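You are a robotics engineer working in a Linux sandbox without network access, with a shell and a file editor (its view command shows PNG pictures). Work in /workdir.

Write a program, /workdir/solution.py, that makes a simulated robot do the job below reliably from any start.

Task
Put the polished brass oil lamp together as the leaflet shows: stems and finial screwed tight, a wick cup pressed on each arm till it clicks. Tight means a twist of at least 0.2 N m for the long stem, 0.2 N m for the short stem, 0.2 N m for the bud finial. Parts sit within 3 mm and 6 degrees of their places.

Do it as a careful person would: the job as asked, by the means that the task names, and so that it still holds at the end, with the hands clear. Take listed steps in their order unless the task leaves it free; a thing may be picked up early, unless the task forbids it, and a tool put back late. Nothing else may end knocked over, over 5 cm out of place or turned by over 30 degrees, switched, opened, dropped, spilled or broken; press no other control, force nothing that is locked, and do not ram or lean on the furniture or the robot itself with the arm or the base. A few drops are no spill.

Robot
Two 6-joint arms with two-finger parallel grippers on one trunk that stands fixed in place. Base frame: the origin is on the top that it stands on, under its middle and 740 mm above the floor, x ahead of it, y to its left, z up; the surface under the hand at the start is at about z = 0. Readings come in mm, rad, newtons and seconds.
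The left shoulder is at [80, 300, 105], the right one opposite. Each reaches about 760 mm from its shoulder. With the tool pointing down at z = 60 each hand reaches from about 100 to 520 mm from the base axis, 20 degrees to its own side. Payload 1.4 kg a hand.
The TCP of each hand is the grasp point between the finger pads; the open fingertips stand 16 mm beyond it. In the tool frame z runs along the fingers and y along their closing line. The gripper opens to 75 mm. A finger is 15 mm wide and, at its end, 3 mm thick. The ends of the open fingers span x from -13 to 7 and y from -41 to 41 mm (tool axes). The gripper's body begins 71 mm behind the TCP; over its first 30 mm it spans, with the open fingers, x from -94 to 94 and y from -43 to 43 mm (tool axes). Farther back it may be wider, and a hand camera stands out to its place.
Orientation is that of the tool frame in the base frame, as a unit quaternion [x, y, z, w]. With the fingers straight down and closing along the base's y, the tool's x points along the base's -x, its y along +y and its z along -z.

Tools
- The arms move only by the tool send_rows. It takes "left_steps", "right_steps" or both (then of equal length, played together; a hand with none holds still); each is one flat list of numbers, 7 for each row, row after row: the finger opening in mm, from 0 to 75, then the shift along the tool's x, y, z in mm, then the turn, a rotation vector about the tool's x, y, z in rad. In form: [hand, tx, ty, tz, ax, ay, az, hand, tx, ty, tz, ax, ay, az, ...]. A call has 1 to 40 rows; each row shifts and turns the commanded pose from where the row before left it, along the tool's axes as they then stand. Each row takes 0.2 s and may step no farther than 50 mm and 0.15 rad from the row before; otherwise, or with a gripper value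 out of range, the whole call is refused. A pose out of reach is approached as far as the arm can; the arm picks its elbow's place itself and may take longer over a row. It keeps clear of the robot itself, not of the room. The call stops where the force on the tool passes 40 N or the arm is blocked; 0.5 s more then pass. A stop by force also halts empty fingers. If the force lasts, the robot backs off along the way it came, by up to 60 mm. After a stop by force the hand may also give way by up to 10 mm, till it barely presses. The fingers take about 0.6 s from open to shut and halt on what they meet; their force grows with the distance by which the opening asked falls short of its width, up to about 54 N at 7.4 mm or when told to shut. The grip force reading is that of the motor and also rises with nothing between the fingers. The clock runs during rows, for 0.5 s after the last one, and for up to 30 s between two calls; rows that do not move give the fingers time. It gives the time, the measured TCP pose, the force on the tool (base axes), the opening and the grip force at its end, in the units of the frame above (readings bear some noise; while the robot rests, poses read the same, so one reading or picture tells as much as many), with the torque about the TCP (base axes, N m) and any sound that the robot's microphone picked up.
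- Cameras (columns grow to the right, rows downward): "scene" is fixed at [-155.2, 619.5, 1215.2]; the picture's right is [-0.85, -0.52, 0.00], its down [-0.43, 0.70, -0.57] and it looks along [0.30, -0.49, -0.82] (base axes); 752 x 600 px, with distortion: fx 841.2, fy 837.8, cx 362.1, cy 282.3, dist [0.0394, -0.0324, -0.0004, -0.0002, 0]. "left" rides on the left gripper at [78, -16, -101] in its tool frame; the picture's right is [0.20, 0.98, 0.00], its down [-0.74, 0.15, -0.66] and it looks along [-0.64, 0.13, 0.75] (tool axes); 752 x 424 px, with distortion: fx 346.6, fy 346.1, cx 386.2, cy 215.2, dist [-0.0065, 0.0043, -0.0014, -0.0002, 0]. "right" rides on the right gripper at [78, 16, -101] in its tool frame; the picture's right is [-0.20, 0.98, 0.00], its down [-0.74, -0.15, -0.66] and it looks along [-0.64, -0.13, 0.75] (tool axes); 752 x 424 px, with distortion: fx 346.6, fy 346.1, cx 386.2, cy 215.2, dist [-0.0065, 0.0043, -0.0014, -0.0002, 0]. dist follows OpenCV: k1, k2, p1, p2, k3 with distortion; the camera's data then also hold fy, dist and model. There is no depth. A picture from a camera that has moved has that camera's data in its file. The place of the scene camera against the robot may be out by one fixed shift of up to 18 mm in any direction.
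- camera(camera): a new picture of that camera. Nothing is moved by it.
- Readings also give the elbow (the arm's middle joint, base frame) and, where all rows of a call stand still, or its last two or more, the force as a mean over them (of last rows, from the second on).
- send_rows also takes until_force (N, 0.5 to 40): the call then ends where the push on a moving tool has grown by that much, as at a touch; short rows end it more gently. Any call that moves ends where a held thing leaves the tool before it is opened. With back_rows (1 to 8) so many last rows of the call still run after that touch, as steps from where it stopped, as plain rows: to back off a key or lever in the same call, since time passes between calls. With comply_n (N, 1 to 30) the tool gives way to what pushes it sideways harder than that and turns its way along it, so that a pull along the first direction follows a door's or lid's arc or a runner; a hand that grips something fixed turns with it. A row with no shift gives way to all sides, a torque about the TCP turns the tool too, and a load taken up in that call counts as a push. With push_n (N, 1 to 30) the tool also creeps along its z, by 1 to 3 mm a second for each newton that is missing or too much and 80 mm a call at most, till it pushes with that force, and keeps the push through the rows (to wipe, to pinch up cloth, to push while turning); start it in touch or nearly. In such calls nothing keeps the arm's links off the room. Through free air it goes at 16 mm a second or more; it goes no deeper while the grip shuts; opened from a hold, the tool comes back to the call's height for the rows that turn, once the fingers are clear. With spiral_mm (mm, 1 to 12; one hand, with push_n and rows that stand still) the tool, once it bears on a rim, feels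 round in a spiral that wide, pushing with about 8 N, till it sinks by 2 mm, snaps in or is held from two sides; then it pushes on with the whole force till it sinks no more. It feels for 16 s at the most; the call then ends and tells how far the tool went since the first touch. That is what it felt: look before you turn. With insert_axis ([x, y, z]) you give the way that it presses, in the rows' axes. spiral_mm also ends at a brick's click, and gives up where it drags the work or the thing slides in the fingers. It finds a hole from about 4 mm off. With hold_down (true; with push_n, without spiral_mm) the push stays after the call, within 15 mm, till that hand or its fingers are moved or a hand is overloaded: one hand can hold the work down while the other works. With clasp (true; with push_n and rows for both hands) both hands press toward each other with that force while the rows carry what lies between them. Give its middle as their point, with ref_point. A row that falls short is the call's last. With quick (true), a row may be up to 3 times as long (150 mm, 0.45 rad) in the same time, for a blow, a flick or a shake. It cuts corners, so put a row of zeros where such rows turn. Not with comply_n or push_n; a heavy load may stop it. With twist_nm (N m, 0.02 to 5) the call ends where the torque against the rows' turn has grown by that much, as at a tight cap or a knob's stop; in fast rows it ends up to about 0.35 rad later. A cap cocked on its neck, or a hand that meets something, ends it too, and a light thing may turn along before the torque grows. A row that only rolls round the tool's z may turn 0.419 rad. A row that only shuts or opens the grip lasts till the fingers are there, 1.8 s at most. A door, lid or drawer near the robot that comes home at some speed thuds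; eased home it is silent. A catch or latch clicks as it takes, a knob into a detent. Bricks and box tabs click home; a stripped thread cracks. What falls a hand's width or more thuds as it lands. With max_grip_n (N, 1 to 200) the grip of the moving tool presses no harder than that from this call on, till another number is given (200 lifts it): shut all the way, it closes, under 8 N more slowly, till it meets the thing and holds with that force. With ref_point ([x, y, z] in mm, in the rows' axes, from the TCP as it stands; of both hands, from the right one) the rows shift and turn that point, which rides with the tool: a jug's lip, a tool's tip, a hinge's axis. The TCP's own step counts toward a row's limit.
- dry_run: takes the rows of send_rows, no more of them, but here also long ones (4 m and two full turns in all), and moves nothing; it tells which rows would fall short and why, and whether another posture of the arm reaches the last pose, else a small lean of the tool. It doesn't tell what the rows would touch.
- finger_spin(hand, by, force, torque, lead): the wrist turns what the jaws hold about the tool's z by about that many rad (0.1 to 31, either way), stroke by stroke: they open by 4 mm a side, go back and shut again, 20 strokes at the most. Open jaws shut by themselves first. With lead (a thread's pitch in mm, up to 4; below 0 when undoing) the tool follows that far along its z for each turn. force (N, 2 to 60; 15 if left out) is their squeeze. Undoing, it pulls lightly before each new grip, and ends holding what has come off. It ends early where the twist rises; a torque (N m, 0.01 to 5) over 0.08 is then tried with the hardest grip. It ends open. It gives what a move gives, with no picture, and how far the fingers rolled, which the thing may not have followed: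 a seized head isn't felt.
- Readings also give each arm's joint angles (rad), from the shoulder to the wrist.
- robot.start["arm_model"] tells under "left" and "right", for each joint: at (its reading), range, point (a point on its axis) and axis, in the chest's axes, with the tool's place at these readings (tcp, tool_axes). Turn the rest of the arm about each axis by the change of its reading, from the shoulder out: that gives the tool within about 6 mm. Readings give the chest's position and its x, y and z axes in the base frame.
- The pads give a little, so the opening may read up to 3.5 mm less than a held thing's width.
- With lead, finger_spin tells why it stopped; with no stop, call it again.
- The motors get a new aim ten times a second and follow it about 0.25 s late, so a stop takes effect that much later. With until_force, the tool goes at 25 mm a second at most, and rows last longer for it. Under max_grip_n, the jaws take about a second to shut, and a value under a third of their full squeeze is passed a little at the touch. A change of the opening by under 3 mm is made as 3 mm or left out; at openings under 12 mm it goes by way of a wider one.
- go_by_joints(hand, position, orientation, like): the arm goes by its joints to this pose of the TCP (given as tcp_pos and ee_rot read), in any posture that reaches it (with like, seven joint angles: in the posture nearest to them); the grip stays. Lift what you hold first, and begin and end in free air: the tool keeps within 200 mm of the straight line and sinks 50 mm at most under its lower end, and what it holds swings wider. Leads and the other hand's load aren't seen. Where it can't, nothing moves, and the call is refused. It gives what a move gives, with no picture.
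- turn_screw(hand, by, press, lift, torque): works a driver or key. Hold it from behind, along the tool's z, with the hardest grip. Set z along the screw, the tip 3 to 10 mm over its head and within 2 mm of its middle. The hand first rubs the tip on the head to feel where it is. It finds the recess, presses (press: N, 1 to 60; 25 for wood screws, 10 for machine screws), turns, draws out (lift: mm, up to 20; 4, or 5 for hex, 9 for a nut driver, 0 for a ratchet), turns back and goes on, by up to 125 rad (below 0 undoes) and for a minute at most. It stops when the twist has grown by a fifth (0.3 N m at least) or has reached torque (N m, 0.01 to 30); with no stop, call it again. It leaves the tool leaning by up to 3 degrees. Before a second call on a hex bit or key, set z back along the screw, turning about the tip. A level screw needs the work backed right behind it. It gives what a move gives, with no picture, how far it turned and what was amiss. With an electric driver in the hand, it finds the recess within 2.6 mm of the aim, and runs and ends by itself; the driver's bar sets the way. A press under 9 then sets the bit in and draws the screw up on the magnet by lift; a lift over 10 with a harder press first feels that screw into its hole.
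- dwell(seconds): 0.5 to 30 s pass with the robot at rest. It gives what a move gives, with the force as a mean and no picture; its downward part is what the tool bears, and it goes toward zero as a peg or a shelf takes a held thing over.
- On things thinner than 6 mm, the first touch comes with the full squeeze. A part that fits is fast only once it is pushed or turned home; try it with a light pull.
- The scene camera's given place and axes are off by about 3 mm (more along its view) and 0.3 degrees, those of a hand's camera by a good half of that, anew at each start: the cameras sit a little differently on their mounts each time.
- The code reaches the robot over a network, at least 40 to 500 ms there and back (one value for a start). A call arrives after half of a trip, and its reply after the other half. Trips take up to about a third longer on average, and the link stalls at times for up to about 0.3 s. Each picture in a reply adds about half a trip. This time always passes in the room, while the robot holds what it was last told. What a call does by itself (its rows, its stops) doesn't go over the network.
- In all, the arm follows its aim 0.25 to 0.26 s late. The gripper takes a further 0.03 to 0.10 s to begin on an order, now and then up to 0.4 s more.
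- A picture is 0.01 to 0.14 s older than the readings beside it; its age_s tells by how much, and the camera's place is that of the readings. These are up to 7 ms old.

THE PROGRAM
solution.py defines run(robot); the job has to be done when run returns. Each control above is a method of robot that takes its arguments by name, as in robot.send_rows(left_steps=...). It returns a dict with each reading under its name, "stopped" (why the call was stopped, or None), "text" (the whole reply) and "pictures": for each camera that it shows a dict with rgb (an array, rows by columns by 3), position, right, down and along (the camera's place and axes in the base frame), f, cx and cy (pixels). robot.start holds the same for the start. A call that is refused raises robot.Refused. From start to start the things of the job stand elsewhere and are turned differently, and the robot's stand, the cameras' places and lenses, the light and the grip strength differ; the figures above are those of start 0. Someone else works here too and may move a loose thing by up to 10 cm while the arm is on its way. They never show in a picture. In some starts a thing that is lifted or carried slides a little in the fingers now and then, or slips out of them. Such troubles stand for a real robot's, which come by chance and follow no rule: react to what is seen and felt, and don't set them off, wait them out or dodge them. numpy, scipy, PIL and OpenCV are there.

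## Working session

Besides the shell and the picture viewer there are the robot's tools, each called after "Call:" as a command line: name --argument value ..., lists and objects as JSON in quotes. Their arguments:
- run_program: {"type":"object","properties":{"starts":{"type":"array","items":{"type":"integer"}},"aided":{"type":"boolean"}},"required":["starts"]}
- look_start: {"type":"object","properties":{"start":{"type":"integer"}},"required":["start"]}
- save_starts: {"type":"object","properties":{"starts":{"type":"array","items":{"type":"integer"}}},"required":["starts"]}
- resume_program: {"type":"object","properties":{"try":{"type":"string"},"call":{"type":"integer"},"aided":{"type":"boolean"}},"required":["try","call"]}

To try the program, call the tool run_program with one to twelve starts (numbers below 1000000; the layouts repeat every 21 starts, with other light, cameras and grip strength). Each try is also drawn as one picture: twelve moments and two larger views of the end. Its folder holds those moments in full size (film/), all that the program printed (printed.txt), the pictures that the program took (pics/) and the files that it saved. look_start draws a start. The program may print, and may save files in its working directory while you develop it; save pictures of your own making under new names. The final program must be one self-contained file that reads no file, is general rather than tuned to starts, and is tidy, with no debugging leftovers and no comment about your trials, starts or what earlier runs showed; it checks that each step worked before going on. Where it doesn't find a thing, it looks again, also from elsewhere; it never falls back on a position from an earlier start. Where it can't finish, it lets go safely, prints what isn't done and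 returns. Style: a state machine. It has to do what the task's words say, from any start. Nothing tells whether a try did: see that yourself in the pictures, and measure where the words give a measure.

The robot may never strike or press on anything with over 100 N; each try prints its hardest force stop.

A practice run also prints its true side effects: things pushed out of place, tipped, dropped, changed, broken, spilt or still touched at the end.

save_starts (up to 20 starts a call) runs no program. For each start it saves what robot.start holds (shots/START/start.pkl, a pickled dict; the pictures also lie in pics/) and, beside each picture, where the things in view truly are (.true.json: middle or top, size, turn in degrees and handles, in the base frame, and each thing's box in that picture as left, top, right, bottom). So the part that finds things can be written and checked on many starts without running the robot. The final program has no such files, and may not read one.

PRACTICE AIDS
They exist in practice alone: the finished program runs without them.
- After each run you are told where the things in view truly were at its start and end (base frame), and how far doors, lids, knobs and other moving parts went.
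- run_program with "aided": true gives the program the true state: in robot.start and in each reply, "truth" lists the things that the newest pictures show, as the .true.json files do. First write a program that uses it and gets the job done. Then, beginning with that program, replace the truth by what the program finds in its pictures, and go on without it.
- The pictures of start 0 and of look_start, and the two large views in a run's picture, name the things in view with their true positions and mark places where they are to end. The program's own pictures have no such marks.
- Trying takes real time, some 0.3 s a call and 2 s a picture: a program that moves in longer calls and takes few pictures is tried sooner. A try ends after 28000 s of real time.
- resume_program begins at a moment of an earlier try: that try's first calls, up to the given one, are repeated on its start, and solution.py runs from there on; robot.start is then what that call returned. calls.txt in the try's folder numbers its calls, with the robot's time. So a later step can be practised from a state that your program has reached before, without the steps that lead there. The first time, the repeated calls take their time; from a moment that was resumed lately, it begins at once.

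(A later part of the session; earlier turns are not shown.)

```bash
cd /workdir && wc -l src/*.py && ls tools
```

```text
   103 src/a_base.py
   121 src/b_shapes.py
   243 src/c_robot.py
   287 src/d_vision.py
   252 src/e_world.py
   344 src/f_arm.py
   235 src/g_plan.py
   787 src/h_job.py
  2372 total
armov.py
build.py
cal0.py
cal1.py
cal2.py
cal3.py
crops.py
det.py
det2.py
e
ed.py
edgestat.py
fake.py
feed.py
hyper.py
km1.py
kmock.py
layouts.py
ld.py
lg.py
mock.py
mont.py
moves.py
py
rect.py
refeed.py
shapefit.py
st.py
tr
track0.py
trackall.sh
turns.py
twists.py
why.py
wrap.py
zoom.py
zoomfit.py
```

```bash
cd /workdir && cat src/h_job.py
```

```text
# --------------------------------------------------------------------------------------------------------- job

ORDER = ["dish", "large", "long", "ring", "small", "short", "star", "finial"] + ["cup"] * 5
# Heights on the lamp of each part's underside and of the tip of the rod that it goes on.
STACK = {"dish": (34.4, 91), "large": (54.5, 91), "long": (82.4, 91), "ring": (132.4, 185.3), "small": (156.3, 185.3),
         "short": (176.3, 185.3), "star": (214.3, 245.3), "finial": (236, 245.3)}
LAMP_CYLINDERS = [(60, 0, 45), (20, 45, 290), (87, 132, 168), (43, 214, 228)]
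SITE = np.array([270.0, 0, 0])          # where both arms reach all of the lamp
# Twists in N m. The stems get more than the finial, or tightening that would turn them on, and the star with them.
SNUG, TIGHT = 0.15, 0.3
TWISTS = {"long": [0.45], "short": [0.6, 0.6], "finial": [0.38]}
CARRIED_ON = {"ring": 13 * DEG, "star": 2.3 * DEG}        # how far tightening what comes above turns these parts
STAR_FLATS = 12                         # on the star's hub; fingers that close on it turn it onto the nearest
THREAD = 1.25                           # mm for a turn
HARDEST_PUSH = 32                       # N


class Job:
    """The state machine. Each state is a method that returns the next state."""

    def __init__(self, robot):
        self.robot, self.world = robot, World(robot)
        self.arms = left, right = [Arm(robot, self.world, side) for side in SIDES]
        left.other, right.other = right, left
        self.rng = np.random.default_rng(0)
        self.todo = [KINDS[name] for name in ORDER]
        self.arm, self.part, self.seat = left, None, None
        self.site = None                # where the foot is to stand; None once it is there
        self.steps, self.failures = Counter(), Counter()
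        self.inspected, self.cleared = [], []
        self.corrections = 0            # how often the part has been gripped again on the lamp
        self.last_grip = 0.0            # the direction in which the fingers were closed on it
        self.twists = dict(TWISTS)
        self.bumped = False             # whether the last trouble may have shifted the lamp

    def run(self):
        state = self.survey
        while state:
            state = self.step(state)

    @property
    def stage(self):
        return len(self.todo), self.site is None

    def step(self, state):
        """Runs one state. Too much trouble or too many states for one part lead to the end."""
        stage = self.stage
        self.steps[stage] += 1
        try:
            following = state()
        except (Trouble, self.robot.Refused) as trouble:
            print(f"{state.__name__}: {trouble}")
            self.failures[stage] += 1
            self.bumped = isinstance(trouble, Blocked)
            following = None if state == self.finish else self.recover
        return following and (following if self.failures[stage] < 12 and self.steps[stage] < 100 else self.finish)

    # ---- looking

    def free_rooms(self):
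        """The obstacles for each empty hand once the other arm is parked."""
        return [Room(arm, alone=True) for arm in self.arms if not arm.load]

    def view(self, rooms, point, distance=250, elevation=32 * DEG, beyond=12 * DEG, variety=0.0):
        """Looks at a point with the hand that can do so best."""
        options = [(cost + variety * self.rng.random(), room.arm, tool)
                   for room in rooms for cost, tool in zip(*view_poses(room, point, distance, elevation, beyond))]
        for cost, arm, tool in sorted(options, key=lambda option: option[0])[:3]:
            if np.isfinite(cost):
                try:
                    if not rooms[0].other:
                        arm.other.park()
                    arm.travel(tool)
                except NoWay:
                    continue
                if not arm.load:
                    arm.grip(75)
                return self.world.look(arm.side)
        return []

    def overlook(self):
        """Looks at the whole table with both arms out of the way."""
        for arm in self.arms:
            arm.park()
        self.world.look("scene")

    def inspect(self, point):
        """Takes a near look at a place on the table, each time from somewhere else."""
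        before = self.inspections(point)
        self.inspected.append(point)
        self.view(self.free_rooms(), point, 230 if before else 250, variety=3.0 * bool(before))

    def inspections(self, point):
        return sum(norm(point - other) < 40 for other in self.inspected)

    def clear_doubts(self):
        """Inspects all brass that has not been recognised for certain."""
        world = self.world
        for _ in range(30):
            doubts = [place for place in world.leads + [part.centre for part in world.loose() if not part.sure]
                      if self.inspections(place) < 3]
            if not doubts:
                break
            last = self.inspected[-1] if self.inspected else 600 * Y
            self.inspect(min(doubts, key=lambda place: norm(place - last)))

    def search(self, found):
        """Looks all over the table until something is found."""
        world = self.world
        for _ in range(3):
            self.overlook()
            places = np.stack(grid(np.arange(-120, 800, 50), np.arange(-900, 901, 50), [10]), -1).astype(float)
            reach = distances(places[:, :2], STAND[3:, :2]).min(1)
            x, y, _ = apply(inverse(world.leaflet_pose()), places).T
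            world.unseen = places[(reach < 720) & (distances(places[:, :2], STAND[:, :2]).min(1) > 75)
                                  & ((x < -15) | (np.abs(y) > LEAFLET_WIDTH / 2)) & (world.from_edge(places) > 0)]
            self.inspected = self.inspected[-1:]
            self.clear_doubts()
            while len(world.unseen) and not found():
                last = self.inspected[-1] if self.inspected else SITE
                nearest = np.argmin(norm(world.unseen - last) + norm(world.unseen - SITE))
                place, world.unseen = world.unseen[nearest], np.delete(world.unseen, nearest, 0)
                self.inspect(place)
                self.clear_doubts()
            world.unseen = world.unseen[:0]
            if found():
                return
            for part in world.loose():
                part.sure, part.detail = False, 0.0
        self.failures[self.stage] += 12
        raise Trouble("a part is nowhere to be seen")

    def watch(self, point, elevation=20 * DEG, variety=0.0):
        """Brings the free hand to where it sees a point of the lamp."""
        return self.view([Room(self.arm.other)], point, 250, elevation, 0.0, variety + 0.3 * self.failures[self.stage])

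    def look_with_both(self):
        return self.world.look(self.arm.other.side) + self.world.look(self.arm.side)

    def find_lamp(self, doubt):
        """Looks where the lamp stands after it may have been shifted by about that much."""
        world = self.world
        for attempt in range(4):
            self.shaken(doubt)
            world.look("scene")
            middle = origin(world.foot.pose) + world.lamp()[-1].centre * (0, 0, 0.4)
            if world.foot in self.view(self.free_rooms(), middle, 330, variety=attempt):
                return
        raise Trouble("the lamp is not to be seen")

    def star_twist(self):
        """Looks from above how far the points of the star are turned anticlockwise from the arms of the ring."""
        (ring,), (star,) = map(self.world.lamp, ("ring", "star"))

        def twist():
            return wrap(heading((inverse(ring.local) @ star.local)[:3, 0]), FIFTH)

        for attempt in range(4):
            before = twist()
            self.shaken(1.0)
            star.loosen_turn(0.15)
            seen = self.view(self.free_rooms(), star.centre, 215, 42 * DEG, variety=0.7 * attempt)
            log("twist", star in seen, ring in seen, twist() / DEG, _yaws())  # DEV
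            if star in seen and ring in seen and abs(twist() - before) < 1.2 * DEG:
                break
        return twist()

    # ---- getting ready

    def survey(self):
        world = self.world
        world.look("scene")
        world.find_leaflet()
        for arm in self.arms:
            world.take_picture(arm.side)
            swing = arm.goal[0]
            arm.swing_to(backward(shift(300 * towards(swing) + 200 * Z) @ attitude(swing, 25 * DEG)))
        for widest in (75, 25):
            for arm in self.arms:
                postures = np.array([arm.resting(outward * DEG) for outward in range(widest, 24, -10)])
                arm.swing_to(postures[np.argmax(np.minimum(Room(arm).clearance(postures, arm.opening), 25))])
            world.look("scene")
            world.find_leaflet()
        return self.take_stock

    def take_stock(self):
        """Calibrates both arms on the parts. If one of them is moved meanwhile, that has to be done again."""
        world = self.world
        if not world.foot:
            self.search(lambda: world.foot)
        for arm in self.arms[::-1]:
            for variety in (0, 2, 4):
                rooms, place = [Room(arm, alone=True)], origin(world.foot.pose)
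                if world.missed or world.foot in self.view(rooms, place, 330, 38 * DEG, variety=variety):
                    break
        if not world.missed:
            self.clear_doubts()
        self.overlook()
        if not world.missed or self.steps[self.stage] > 5:
            return self.choose_site
        world.start_afresh()
        self.inspected = []
        world.look("scene")
        return self.take_stock

    def choose_site(self):
        start = origin(self.world.foot.pose) * (1, 1, 0)
        sites = SITE + np.stack(grid(np.arange(-30, 21, 10), np.arange(-40, 41, 10), [0]), -1)
        self.site = min(sites, key=lambda site: 60 * len(self.in_the_way(start, site)) + norm(site - SITE))
        return self.make_room

    def in_the_way(self, start, end):
        def blocks(part):
            balls = part_balls(part.kind)
            centres = apply(part.pose, balls[:, :3])
            gaps = np.minimum(segment_distance(centres, start, end), norm(centres - end) - 22) - balls[:, 3]
            return gaps.min() < 90

        return list(filter(blocks, self.world.loose()))

    def lane(self):
        here = origin(self.world.foot.pose) * (1, 1, 0)
        return [here, here if self.site is None else self.site]

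    def hemmed_in(self, part):
        """Whether the half-built lamp would make a part hard to grip when its turn comes."""
        early = ORDER.index(part.kind.name) <= ORDER.index("ring")
        if early or part in self.cleared or norm(part.centre - self.site) > 230:
            return False
        lamp = [(*self.site[:2], *size) for size in LAMP_CYLINDERS]
        rooms = [Room(arm, [part], alone=True, extra=lamp) for arm in self.arms]
        return all(grasp.cost > 3.2 for room in rooms for grasp in grasps(room, part.kind, part.pose))

    def make_room(self):
        """Takes away what lies between the foot and its site, and what lies too near to that."""
        self.world.look("scene")
        self.clear_doubts()
        start, end = self.lane()
        there = norm(end - start) < 12
        parts = list(filter(self.hemmed_in, self.world.loose())) if there else self.in_the_way(start, end)
        if parts:
            self.part = parts[self.failures[self.stage] % len(parts)]
            self.cleared.append(self.part)
            return self.pick
        if not there:
            return self.slide_foot
        self.site = None
        return self.choose

    def slide_foot(self):
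        world, foot = self.world, self.world.foot
        start, end = self.lane()
        height, opening = GRIPS["foot"].standing * Z, 40
        places = np.linspace(start, end, 3 + int(norm(end - start) / 8)) + height
        options = []
        for arm in self.arms:
            bearings = heading(places - origin(arm.hand.parent.pose))
            for aside, pitch in itertools.product((-0.4, 0, 0.4), (25, 35, 45)):
                turns = attitude(bearings + aside, np.full(len(places), pitch * DEG))
                stages = np.concatenate([shift(places) @ turns, (shift(places + 75 * Z) @ turns)[[0, -1]]])
                options.append((strain(Room(arm, [foot], alone=True), stages[None], opening, 3)[0], arm, turns))
        cost, arm, turns = min(options, key=lambda option: option[0])
        if not np.isfinite(cost):
            raise Trouble("the foot cannot be brought within reach of both arms")
        self.arm = arm
        arm.other.park()
        arm.opening = 75
        arm.travel(shift(places[0] + 75 * Z) @ turns[0])
        for above in (50, 0):
            seen = foot in world.look(arm.side)
            if above and not seen or norm(self.lane()[0] - start) > 20:
                self.find_lamp(30)
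                raise Trouble("the foot is not where it was seen")
            arm.opening = opening
            arm.line(shift(origin(foot.pose) + height + above * Z) @ turns[0])
        arm.settle(2)
        arm.grip(0)
        arm.push = 5 * unit(end - start)
        try:
            arm.through(shift(places) @ turns)
            while (end - origin(arm.hand.pose)) @ unit(end - start) > 5 and norm(arm.push) < 12:
                log("drag", origin(arm.hand.pose) - end, arm.force)  # DEV
                arm.push += 1.5 * unit(end - start)
                arm.send([arm.goal])
        finally:
            arm.relax()
            foot.put(None, shift(origin(arm.hand.pose) * (1, 1, 0)), resting_sigma(foot.local, 6, 0.01))
            arm.grip(opening)
        arm.lift(65)
        self.find_lamp(0)
        return self.make_room

    # ---- fetching

    def choose(self):
        """Settles on the next part."""
        world = self.world
        if self.site is not None:
            return self.make_room
        if not self.todo:
            return self.look_over

        def candidates():
            return [part for part in world.loose(self.todo[0]) if part.sure]

        if not candidates():
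            self.search(candidates)
        parts = sorted(candidates(), key=lambda part: norm(part.centre - world.foot.centre) + 500 * tilt_of(part.pose))
        self.part = parts[self.failures[self.stage] // 3 % len(parts)]
        return self.pick

    def seats(self, kind):
        """Where on the lamp a part may go."""
        foot, rings = self.world.foot, self.world.lamp("ring")
        if kind.name == "cup" and rings:
            pegs = spin("z", np.arange(5) * FIFTH) @ shift([ARM_LENGTH, 0, 13.8])
            return [Seat(rings[0], peg, 7.0) for peg in pegs
                    if all(norm(origin(peg) - origin(cup.local)) > 30 for cup in self.world.lamp("cup"))]
        bottom, tip = STACK[kind.name]
        yaw = heading(rings[0].local[:3, 0]) if rings else np.pi + heading(foot.centre) / 2 - heading(foot.pose[:3, 0])
        yaw += CARRIED_ON.get(kind.name, 0)
        return [Seat(foot, shift(bottom * Z) @ spin("z", yaw), tip - bottom)]
< truncated lines 323-460 >
...art, kind = self.arm, self.part, self.part.kind
        room, ways = fitting_room(arm, kind), 90 if kind.round else 5
        cost, self.seat = min((best_fitting(room, kind, part.local, seat, ways) for seat in self.seats(kind)),
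                              key=lambda fitting: fitting[0])
        log("fit cost", cost)  # DEV
        if not np.isfinite(cost):
            raise Trouble(f"the {kind.title} cannot be fitted as it is held")
        depth = self.seat.depth
        arm.other.park()
        arm.travel(self.seat.standoff @ self.tool_over_seat(0))
        self.watch(origin(self.seat.pose) + depth * Z)
        arm.heard, self.corrections = "", 0
        for attempt in range(4):
            if attempt:
                self.watch(origin(self.seat.pose) + depth * Z, 25 * DEG, 4.0)
                part.loosen([5, 1, 5, 0, 0, 0])
            self.align(depth + 6)
            sunk = self.enter(depth)
            if kind.screwed:
                self.turn_by(-FIRST_TURN)
            elif sunk:
                return self.press if kind.name == "cup" else self.lower
            if not self.withdraw():
                return self.screw if kind.screwed else self.step_back
        raise Trouble(f"the {kind.title} does not go on")

    def align(self, height):
        for attempt in range(6):
            if attempt == 0 or not seen:
                self.allow_for_sliding()
                self.shaken(3.0 * attempt)
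            found = self.look_with_both()
            seen = self.part in found and any(part in found for part in self.world.lamp())
            off = self.off_seat() - height * Z
            log("align", seen, off, tilt_of(self.part.pose) / DEG)  # DEV
            if seen and attempt and norm(off[:2]) < 0.8 and abs(off[2]) < 3:
                return
            if seen:
                self.arm.line(self.tool_over_seat(height), step=5)
                self.arm.settle(0.7, point=origin(self.part.local))
            else:
                self.watch(self.part.centre, variety=3.0)
        if not seen:
            self.arm.lift(25)
            self.find_lamp(30)
            raise Trouble(f"the {self.part.kind.title} and the lamp are not both in sight")

    def enter(self, depth):
        """Lowers the part over the tip, and feels round for the hole if it rests on the tip."""
        arm = self.arm
        arm.line(self.tool_over_seat(depth - 9), step=2)
        for radius in (3, 5, None):
            off = self.off_seat()
            log("enter", off - depth * Z)  # DEV
            if off[2] < depth - 3.5 and norm(off[:2]) < 6:
                return True
            if radius:
                share = np.arange(1, 25) / 24
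                arm.through(shift(radius * np.sin(np.pi * share)[:, None] * towards(25 * share)) @ arm.aim)
                self.world.foot.loosen([0.5, 0.5, 0, 0, 0, 0])
        return False

    def withdraw(self):
        """Takes the held part off the lamp if it follows a light pull. If it has caught, it is left there."""
        part, seat = self.part, self.seat
        if self.arm.yields_to(5 if part.kind.screwed else 3.5):
            self.arm.line(self.tool_over_seat(seat.depth + 15), step=6)
            return True
        self.leave_on_lamp(1.5)
        return False

    def leave_on_lamp(self, doubt):
        seat = self.seat
        local = shift(max(0, self.off_seat()[2]) * Z) @ seat.local @ spin("z", self.twist_on_seat())
        self.let_go(seat.base, local, [0.5, 0.5, doubt, 0.005, 0.005, 0.04])

    def twist_on_seat(self):
        return heading((inverse(self.seat.pose) @ self.part.pose)[:3, 0])

    def lower(self):
        """Slides a plain part down its rod and leaves it there."""
        arm = self.arm
        arm.line(self.tool_over_seat(-3), step=4)
        for _ in range(2 * (self.part.kind.name == "star")):
            self.part.loosen_turn(0.06)
            self.look_with_both()
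            log("star in hand", self.twist_on_seat() / DEG, _yaws())  # DEV
            arm.line(self.tool_over_seat(-3))
        log("lowered", self.off_seat())  # DEV
        self.leave_on_lamp(3.0)
        return self.step_back

    def step_back(self):
        self.arm.lift(self.seat.depth + 15)
        return self.check

    def turn_by(self, angle, step=0.12, **options):
        """Turns the hand about the lamp's axis."""
        count = 1 + int(abs(angle) / step)
        turns = spin("z", angle * np.arange(1, count + 1) / count)
        return self.arm.through(about(origin(self.seat.pose), turns) @ self.arm.aim, **options)

    def screw(self):
        """Runs a stem or the finial down in quick strokes, tightens it in slow ones and tries it in one more."""
        world, arm, part = self.world, self.arm, self.part
        opening, twists = open_width(part.kind), self.twists[part.kind.name]
        arm.other.park()
        first, last, pitch = best_stroke(Room(arm, [part]), origin(part.pose) + 10 * Z, opening)
        middle = (first + last) / 2
        log("stroke", first / DEG, last / DEG, pitch / DEG)  # DEV

        def tool(yaw, above=0.0):
            return shift(origin(part.pose) + (9 + above) * Z) @ attitude(yaw, pitch)

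        def stroke(twist):
            """Turns the part clockwise and lets go. Returns whether it met the twist."""
            slow = twist > SNUG
            sweep = min(first - last, 0.99 if slow else np.pi)
            start = middle + sweep / 2
            self.turn_by(wrap(start - heading(arm.aim[:3, 2])))
            world.look(arm.side)
            arm.line(tool(start))
            arm.settle(1.2 if slow else 2.0, tries=4 if slow else 2)
            self.close_on(part)
            bias = arm.bias
            met = self.turn_by(-sweep, 0.025 if slow else 0.12, twist_nm=twist)
            turned = wrap(start - heading(arm.hand.pose[:3, 2]))
            log("stroke", twist, met, turned / DEG, arm.torque[2], self.off_seat()[2], arm.reply[arm.side + "_gripper_force"], _yaws())  # DEV
            arm.grip(opening)
            part.local = shift(-THREAD * turned / (2 * np.pi) * Z) @ part.local
            self.shaken(2.0 if met or slow else 0.5)
            world.look(arm.side)
            arm.bias = bias
            arm.line(tool(start - turned, 6))
            return met

        arm.grip(opening)
        if norm(origin(arm.aim) - origin(tool(0))) > 20:
            arm.travel(tool(middle) @ shift(-60 * Z))
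            world.look(arm.side)
        arm.line(tool(np.clip(heading(arm.aim[:3, 2]), last, first), 3), step=6)
        for _ in range(int(45 / (first - last)) + 4):
            if not stroke(SNUG):
                continue
            for twist in twists:
                stroke(twist)
            if stroke(TIGHT):
                part.fast = True
                self.turn_by(wrap(middle - heading(arm.aim[:3, 2])))
                arm.line(arm.aim @ shift(-60 * Z))
                self.watch(part.centre)
                return self.check
        raise Trouble(f"the {part.kind.title} does not get tight")

    def shaken(self, by):
        """Allows for the lamp and its loose parts having moved a little."""
        world = self.world
        keyed = world.lamp("ring") + world.lamp("star")
        world.foot.loosen([by, by, 0, 0, 0, 0.02 * by * bool(keyed)])
        for part in keyed:
            part.loosen_turn(0.015 * by)

    def push_home(self):
        """Pushes down, harder and harder, until there is a click."""
        arm = self.arm
        for force in [*np.linspace(8, HARDEST_PUSH, 7), 12, 0]:
            if "snap" not in arm.heard or force < norm(arm.push):
                arm.push = -force * Z
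                arm.send([arm.goal])
                log("press", force, arm.force, origin(arm.hand.pose) - origin(arm.aim), arm.heard)  # DEV

    def press(self):
        """Presses the held cup on its peg and leaves it there."""
        self.arm.line(self.tool_over_seat(0))
        self.push_home()
        self.leave_on_lamp(2.0)
        return self.step_back

    def press_on_top(self):
        """Presses with the fingertips on a cup that is on its peg but has not clicked."""
        fingertips = shift(self.part.kind.height * Z) @ attitude(0, 30 * DEG) @ shift(-FINGER[0, [0, 2, 1]] * (1, 0, 1))
        self.reach_for_part(inverse(fingertips), 16)
        self.push_home()
        self.arm.relax()
        return self.step_back

    def check(self):
        """Makes sure that the part sits where it belongs."""
        part, kind, seat = self.part, self.part.kind, self.seat
        part.fast |= kind.name == "cup" and "snap" in self.arm.heard
        self.last_grip = heading(self.arm.hand.pose[:3, 1])
        self.shaken(1.0)
        seen = part in self.look_with_both()
        for _ in range(3):
            if not seen:
                part.loosen([0.5, 0.5, 4, 0.02, 0.02, 0.1])
                seen = part in self.watch(part.centre, 28 * DEG, 3.0)
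        if not seen:
            self.give_up_part()
            raise Trouble(f"the {kind.title} is not on the lamp")
        height, twist = self.off_seat()[2], 0.0
        if kind.name == "star":
            twist = self.star_twist() - CARRIED_ON["star"]
            self.seat = seat = self.seats(kind)[0]
        log("check", kind.name, self.off_seat(), twist / DEG, part.fast, _yaws())  # DEV
        if kind.screwed and not part.fast:
            return self.screw
        self.corrections += 1
        if kind.name == "cup" and not part.fast:
            return self.press_on_top if self.corrections < 3 else self.grip_again
        if not part.fast and self.corrections < 4 and height > 2.5 or abs(twist) > (1.2 + 0.3 * self.corrections) * DEG:
            return self.grip_again
        part.put(seat.base, shift(origin(seat.local) - origin(part.local)) @ part.local,
                 [0.3, 0.3, 0.4, 0.003, 0.003, 0.015])
        self.todo.pop(0)
        self.part = self.seat = None
        return self.choose

    def give_up_part(self):
        self.world.dropped.add(self.part.kind)
        self.world.leads.append(self.part.centre * (1, 1, 0) + 10 * Z)
        self.world.forget(self.part)
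        self.part = self.seat = None

    def reach_for_part(self, hold, opening):
        """Brings a hand from above to the part on the lamp."""
        world, part, kind = self.world, self.part, self.part.kind
        here = self.seat._replace(local=shift(origin(part.local) - origin(self.seat.local)) @ self.seat.local)
        ways = {"ring": 5, "star": STAR_FLATS}.get(kind.name, 90)
        (cost, place), arm = min(((best_fitting(fitting_room(arm, kind, [part]), kind, hold, here, ways), arm)
                                  for arm in self.arms), key=lambda way: way[0][0])
        if not np.isfinite(cost):
            raise Trouble(f"the {kind.title} cannot be reached on the lamp")
        self.arm = arm
        arm.other.park()
        arm.opening, arm.heard = opening, ""
        arm.travel(place.standoff @ place.pose @ inverse(hold))
        self.watch(part.centre)
        for above in (20, 6):
            world.look(arm.side)
            arm.line(shift(above * Z) @ place.pose @ inverse(hold), step=6)
            arm.settle(1.0)
        arm.line(place.pose @ inverse(hold), step=3)

    def grip_again(self):
        """Takes hold of a part that is on the lamp but not as it should be."""
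        part, kind = self.part, self.part.kind
        aside = heading(self.seat.pose[:3, 0]) - self.last_grip if kind.name == "star" else FIFTH / 2
        self.reach_for_part(holds(kind, GRIPS[kind.name].pitch, kind.usual_rest) @ spin("z", aside), open_width(kind))
        self.take_hold()
        twist = self.twist_on_seat()
        if kind.name == "star":
            twist -= wrap(twist, FIFTH)
        self.seat = self.seat._replace(local=self.seat.local @ spin("z", twist))
        if kind.name != "cup":
            return self.lower
        if self.withdraw():
            raise Trouble("the wick cup does not click")
        part.fast = True
        return self.step_back

    # ---- ending

    def recover(self):
        """Gets the hand free and clear after trouble."""
        world, arm, part, seat = self.world, self.arm, self.part, self.seat
        over_seat = bool(arm.load and seat) and norm(self.off_seat()[:2]) < 10
        if arm.load and arm.width < 6:
            arm.carry(None)
            if over_seat:
                part.put(seat.base, shift(4 * part.kind.screwed * Z) @ seat.local, [0.5, 0.5, 3, 0.01, 0.01, 0.1])
            else:
                self.give_up_part()
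        arm.relax()
        if self.bumped and world.foot:
            self.shaken(12.0)
            world.look("scene")
            self.look_with_both()
        if arm.load and (not over_seat or self.off_seat()[2] > seat.depth + 4 or self.withdraw()):
            return self.put_down
        if arm.opening < 10:
            arm.grip(min(75, max(arm.width + 22, open_width(part.kind) if part else 0)))
        if self.part in world.loose():
            self.part.loosen([5, 5, 0, 0, 0, 0.1])
        cramped = Room(arm, alone=True).clearance(arm.goal[None], arm.opening)[0] < 12
        if cramped and slack(arm.solve(backed_off(arm.aim))) > 0:
            arm.line(backed_off(arm.aim))
        return self.check if self.part in world.lamp() else self.choose if world.foot else self.take_stock

    def look_over(self):
        """Looks at the finished lamp from both sides and from above. A star that lags is carried on by the finial."""
        world, seen = self.world, []
        self.shaken(2.0)
        for attempt in range(3):
            for arm in self.arms:
                middle = world.foot.centre + 135 * Z
                seen += self.view([Room(arm, alone=True)], middle, 270, 36 * DEG, 0.0, 2.0 * attempt)
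            missing = [cup for cup in world.lamp("cup") if cup not in seen]
            if not missing:
                break
        for self.part in missing:
            self.todo.append(self.part.kind)
            self.give_up_part()
        if missing:
            raise Trouble("a wick cup has come off")
        twist = self.star_twist()
        log("over", [part.kind.name for part in world.lamp() if part not in seen], twist / DEG, _yaws())  # DEV
        if twist > 3.5 * DEG and self.twists["finial"] != self.twists["short"]:
            self.twists["finial"] = self.twists["short"]
            finial = self.part = world.lamp("finial")[0]
            finial.fast, self.seat = False, self.seats(finial.kind)[0]
            self.todo.append(finial.kind)
            return self.screw
        if abs(twist) > 6 * DEG:
            print("Not done: the points of the star dish are out of line with the arms")
        return self.finish

    def finish(self):
        if self.todo:
            print("Not done:", ", ".join(kind.title for kind in self.todo))
        if self.todo and self.recover() == self.put_down:
            self.put_down()
        for arm in self.arms:
            arm.park()


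def run(robot):
    Job(robot).run()
```

```bash
cd /workdir && sed -n 320,465p src/h_job.py
```

```text
        yaw = heading(rings[0].local[:3, 0]) if rings else np.pi + heading(foot.centre) / 2 - heading(foot.pose[:3, 0])
        yaw += CARRIED_ON.get(kind.name, 0)
        return [Seat(foot, shift(bottom * Z) @ spin("z", yaw), tip - bottom)]

    def due(self, kind):
        return self.site is None and kind in self.todo[:1]

    def fitting_costs(self, kind):
        usual = {(arm, pitch): 0.0 for arm in self.arms for pitch in PITCHES if abs(pitch - GRIPS[kind.name].pitch) < 8}
        return self.due(kind) and fitting_costs(self.arms, kind, self.seats(kind)) or usual

    def plan_grasp(self, part):
        """The best grasp, if there is one, and whether the part is to be fitted with it."""
        world, kind = self.world, part.kind
        for least in (1.0, -2.5):
            found = [grasp for arm in self.arms
                     for grasp in grasps(Room(arm, [part], alone=True), kind, part.pose, None, least)]
            if found or not self.failures[self.stage]:
                break
        costs = self.fitting_costs(kind)
        direct = direct_grasps(found, costs) if self.due(kind) else []
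        if direct and direct[0].cost < 6:
            return direct[0], True
        best, plan = (direct[0].cost, (direct[0], True)) if direct else (np.inf, (None, False))
        for tried, grasp in enumerate(sorted(found, key=lambda grasp: grasp.cost)):
            if best < grasp.cost + 0.4 * tried:
                break
            cost = grasp.cost + best_put_down(world, grasp.arm, part, grasp.hold, self.lane(), costs)[0]
            if cost < best:
                best, plan = cost, (grasp, False)
        log("indirect", best, [d.cost for d in direct[:1]])  # DEV
        return plan

    def make_way(self):
        """Takes a fresh look at a part that cannot be gripped. If that doesn't help, a neighbour is taken away."""
        world, part = self.world, self.part
        print(f"the {part.kind.title} cannot be gripped where it lies")
        self.failures[self.stage] += 1
        self.inspect(part.centre)
        if part in world.parts and not self.plan_grasp(part)[0]:
            away = {other: norm(other.centre - part.centre) for other in world.loose()}
            for other in sorted(away, key=lambda other: away[other] + 60 * self.cleared.count(other)):
                if away[other] < 220 and self.plan_grasp(other)[0]:
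                    self.part = other
                    self.cleared.append(other)
                    return self.pick
        return self.choose

    def pick(self):
        world, part, kind = self.world, self.part, self.part.kind
        grasp, direct = self.plan_grasp(part)
        if not grasp:
            return self.make_way
        log("grasp", kind.name, part.centre, grasp.arm.side, grasp.pitch, grasp.cost, direct, "lean", (part.pose @ inverse(grasp.hold))[2, 1] / DEG)  # DEV
        arm = self.arm = grasp.arm
        self.seat, planned = None, part.pose

        def tool(share):
            return backed_off(part.pose @ inverse(grasp.hold), share)

        def still_there():
            seen = part in world.look(arm.side)
            return part in world.parts and norm(origin(part.pose) - origin(planned)) < 20, seen

        arm.other.park()
        arm.opening = 75 if Room(arm).clearance(arm.solve(tool(1))[None], 75)[0] > 10 else grasp.opening
        arm.travel(tool(1))
        there, seen = still_there()
        if there:
            arm.opening = grasp.opening
            arm.line(tool(0.7))
            arm.settle(2.5)
            there, seen_again = still_there()
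        if not there or not (seen or seen_again):
            if part in world.parts:
                part.sure, part.detail = False, 0.0
            world.bad_poses.append(arm.aim)
            raise Trouble(f"the {kind.title} is not where it was seen")
        arm.line(tool(0), step=6)
        if arm.settle(1.2, tries=3) and still_there()[0]:
            arm.line(tool(0))
            if arm.settle(1.2, tries=4):
                self.take_hold()
                arm.line(backed_off(arm.aim))
                world.look(arm.side)
                return self.fit if direct else self.put_down
        world.bad_poses.append(arm.aim)
        raise Trouble(f"the fingers did not get round the {kind.title}")

    def close_on(self, part):
        arm = self.arm
        arm.grip(0)
        if abs(arm.width - GRIPS[part.kind.name].width) > 4:
            self.world.bad_poses.append(arm.aim)
            raise Trouble(f"the fingers did not close on the {part.kind.title} as they should")

    def take_hold(self):
        arm, part = self.arm, self.part
        self.close_on(part)
        part.put(arm.hand, squared(inverse(arm.hand.pose) @ part.pose, part.kind), [1.5, 0.6, 1.5, 0.02, 0.05, 0.02])
        part.loosen_turn(0.08)
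        arm.carry(part)

    def put_down(self):
        world, arm, part, kind = self.world, self.arm, self.part, self.part.kind
        pose = best_put_down(world, arm, part, part.local, self.lane(), self.fitting_costs(kind))[1]
        if pose is None:
            raise Trouble(f"there is no place to put the {kind.title} down")
        log("put down", origin(pose))  # DEV
        self.seat = None
        arm.other.park()
        arm.travel(backed_off(pose @ inverse(squared(part.local, kind))))
        self.allow_for_sliding()
        world.look(arm.side)
        arm.settle(3)
        arm.line(shift(-3 * Z) @ pose @ inverse(squared(part.local, kind)), step=6)
        self.let_go(None, laid(part.pose, rest_of(kind, pose)), resting_sigma(pose, 4, 0.1))
        arm.line(backed_off(arm.aim))
        world.look(arm.side)
        return self.choose

    def allow_for_sliding(self):
        self.part.loosen([2, 0, 2, 0, 0.04, 0])

    def let_go(self, parent, local, sigma):
        self.part.put(parent, local, sigma)
        self.arm.carry(None)
        self.arm.relax()
        self.arm.grip(open_width(self.part.kind, bool(parent)))

    # ---- fitting

    def tool_over_seat(self, height):
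        return shift(height * Z) @ self.seat.pose @ inverse(self.part.local)

    def off_seat(self):
        return origin(self.part.pose) - origin(self.seat.pose)

    def fit(self):
        """Brings the held part over its seat and lowers it onto the rod or peg."""
        arm, part, kind = self.arm, self.part, self.part.kind
        room, ways = fitting_room(arm, kind), 90 if kind.round else 5
        cost, self.seat = min((best_fitting(room, kind, part.local, seat, ways) for seat in self.seats(kind)),
                              key=lambda fitting: fitting[0])
        log("fit cost", cost)  # DEV
        if not np.isfinite(cost):
```

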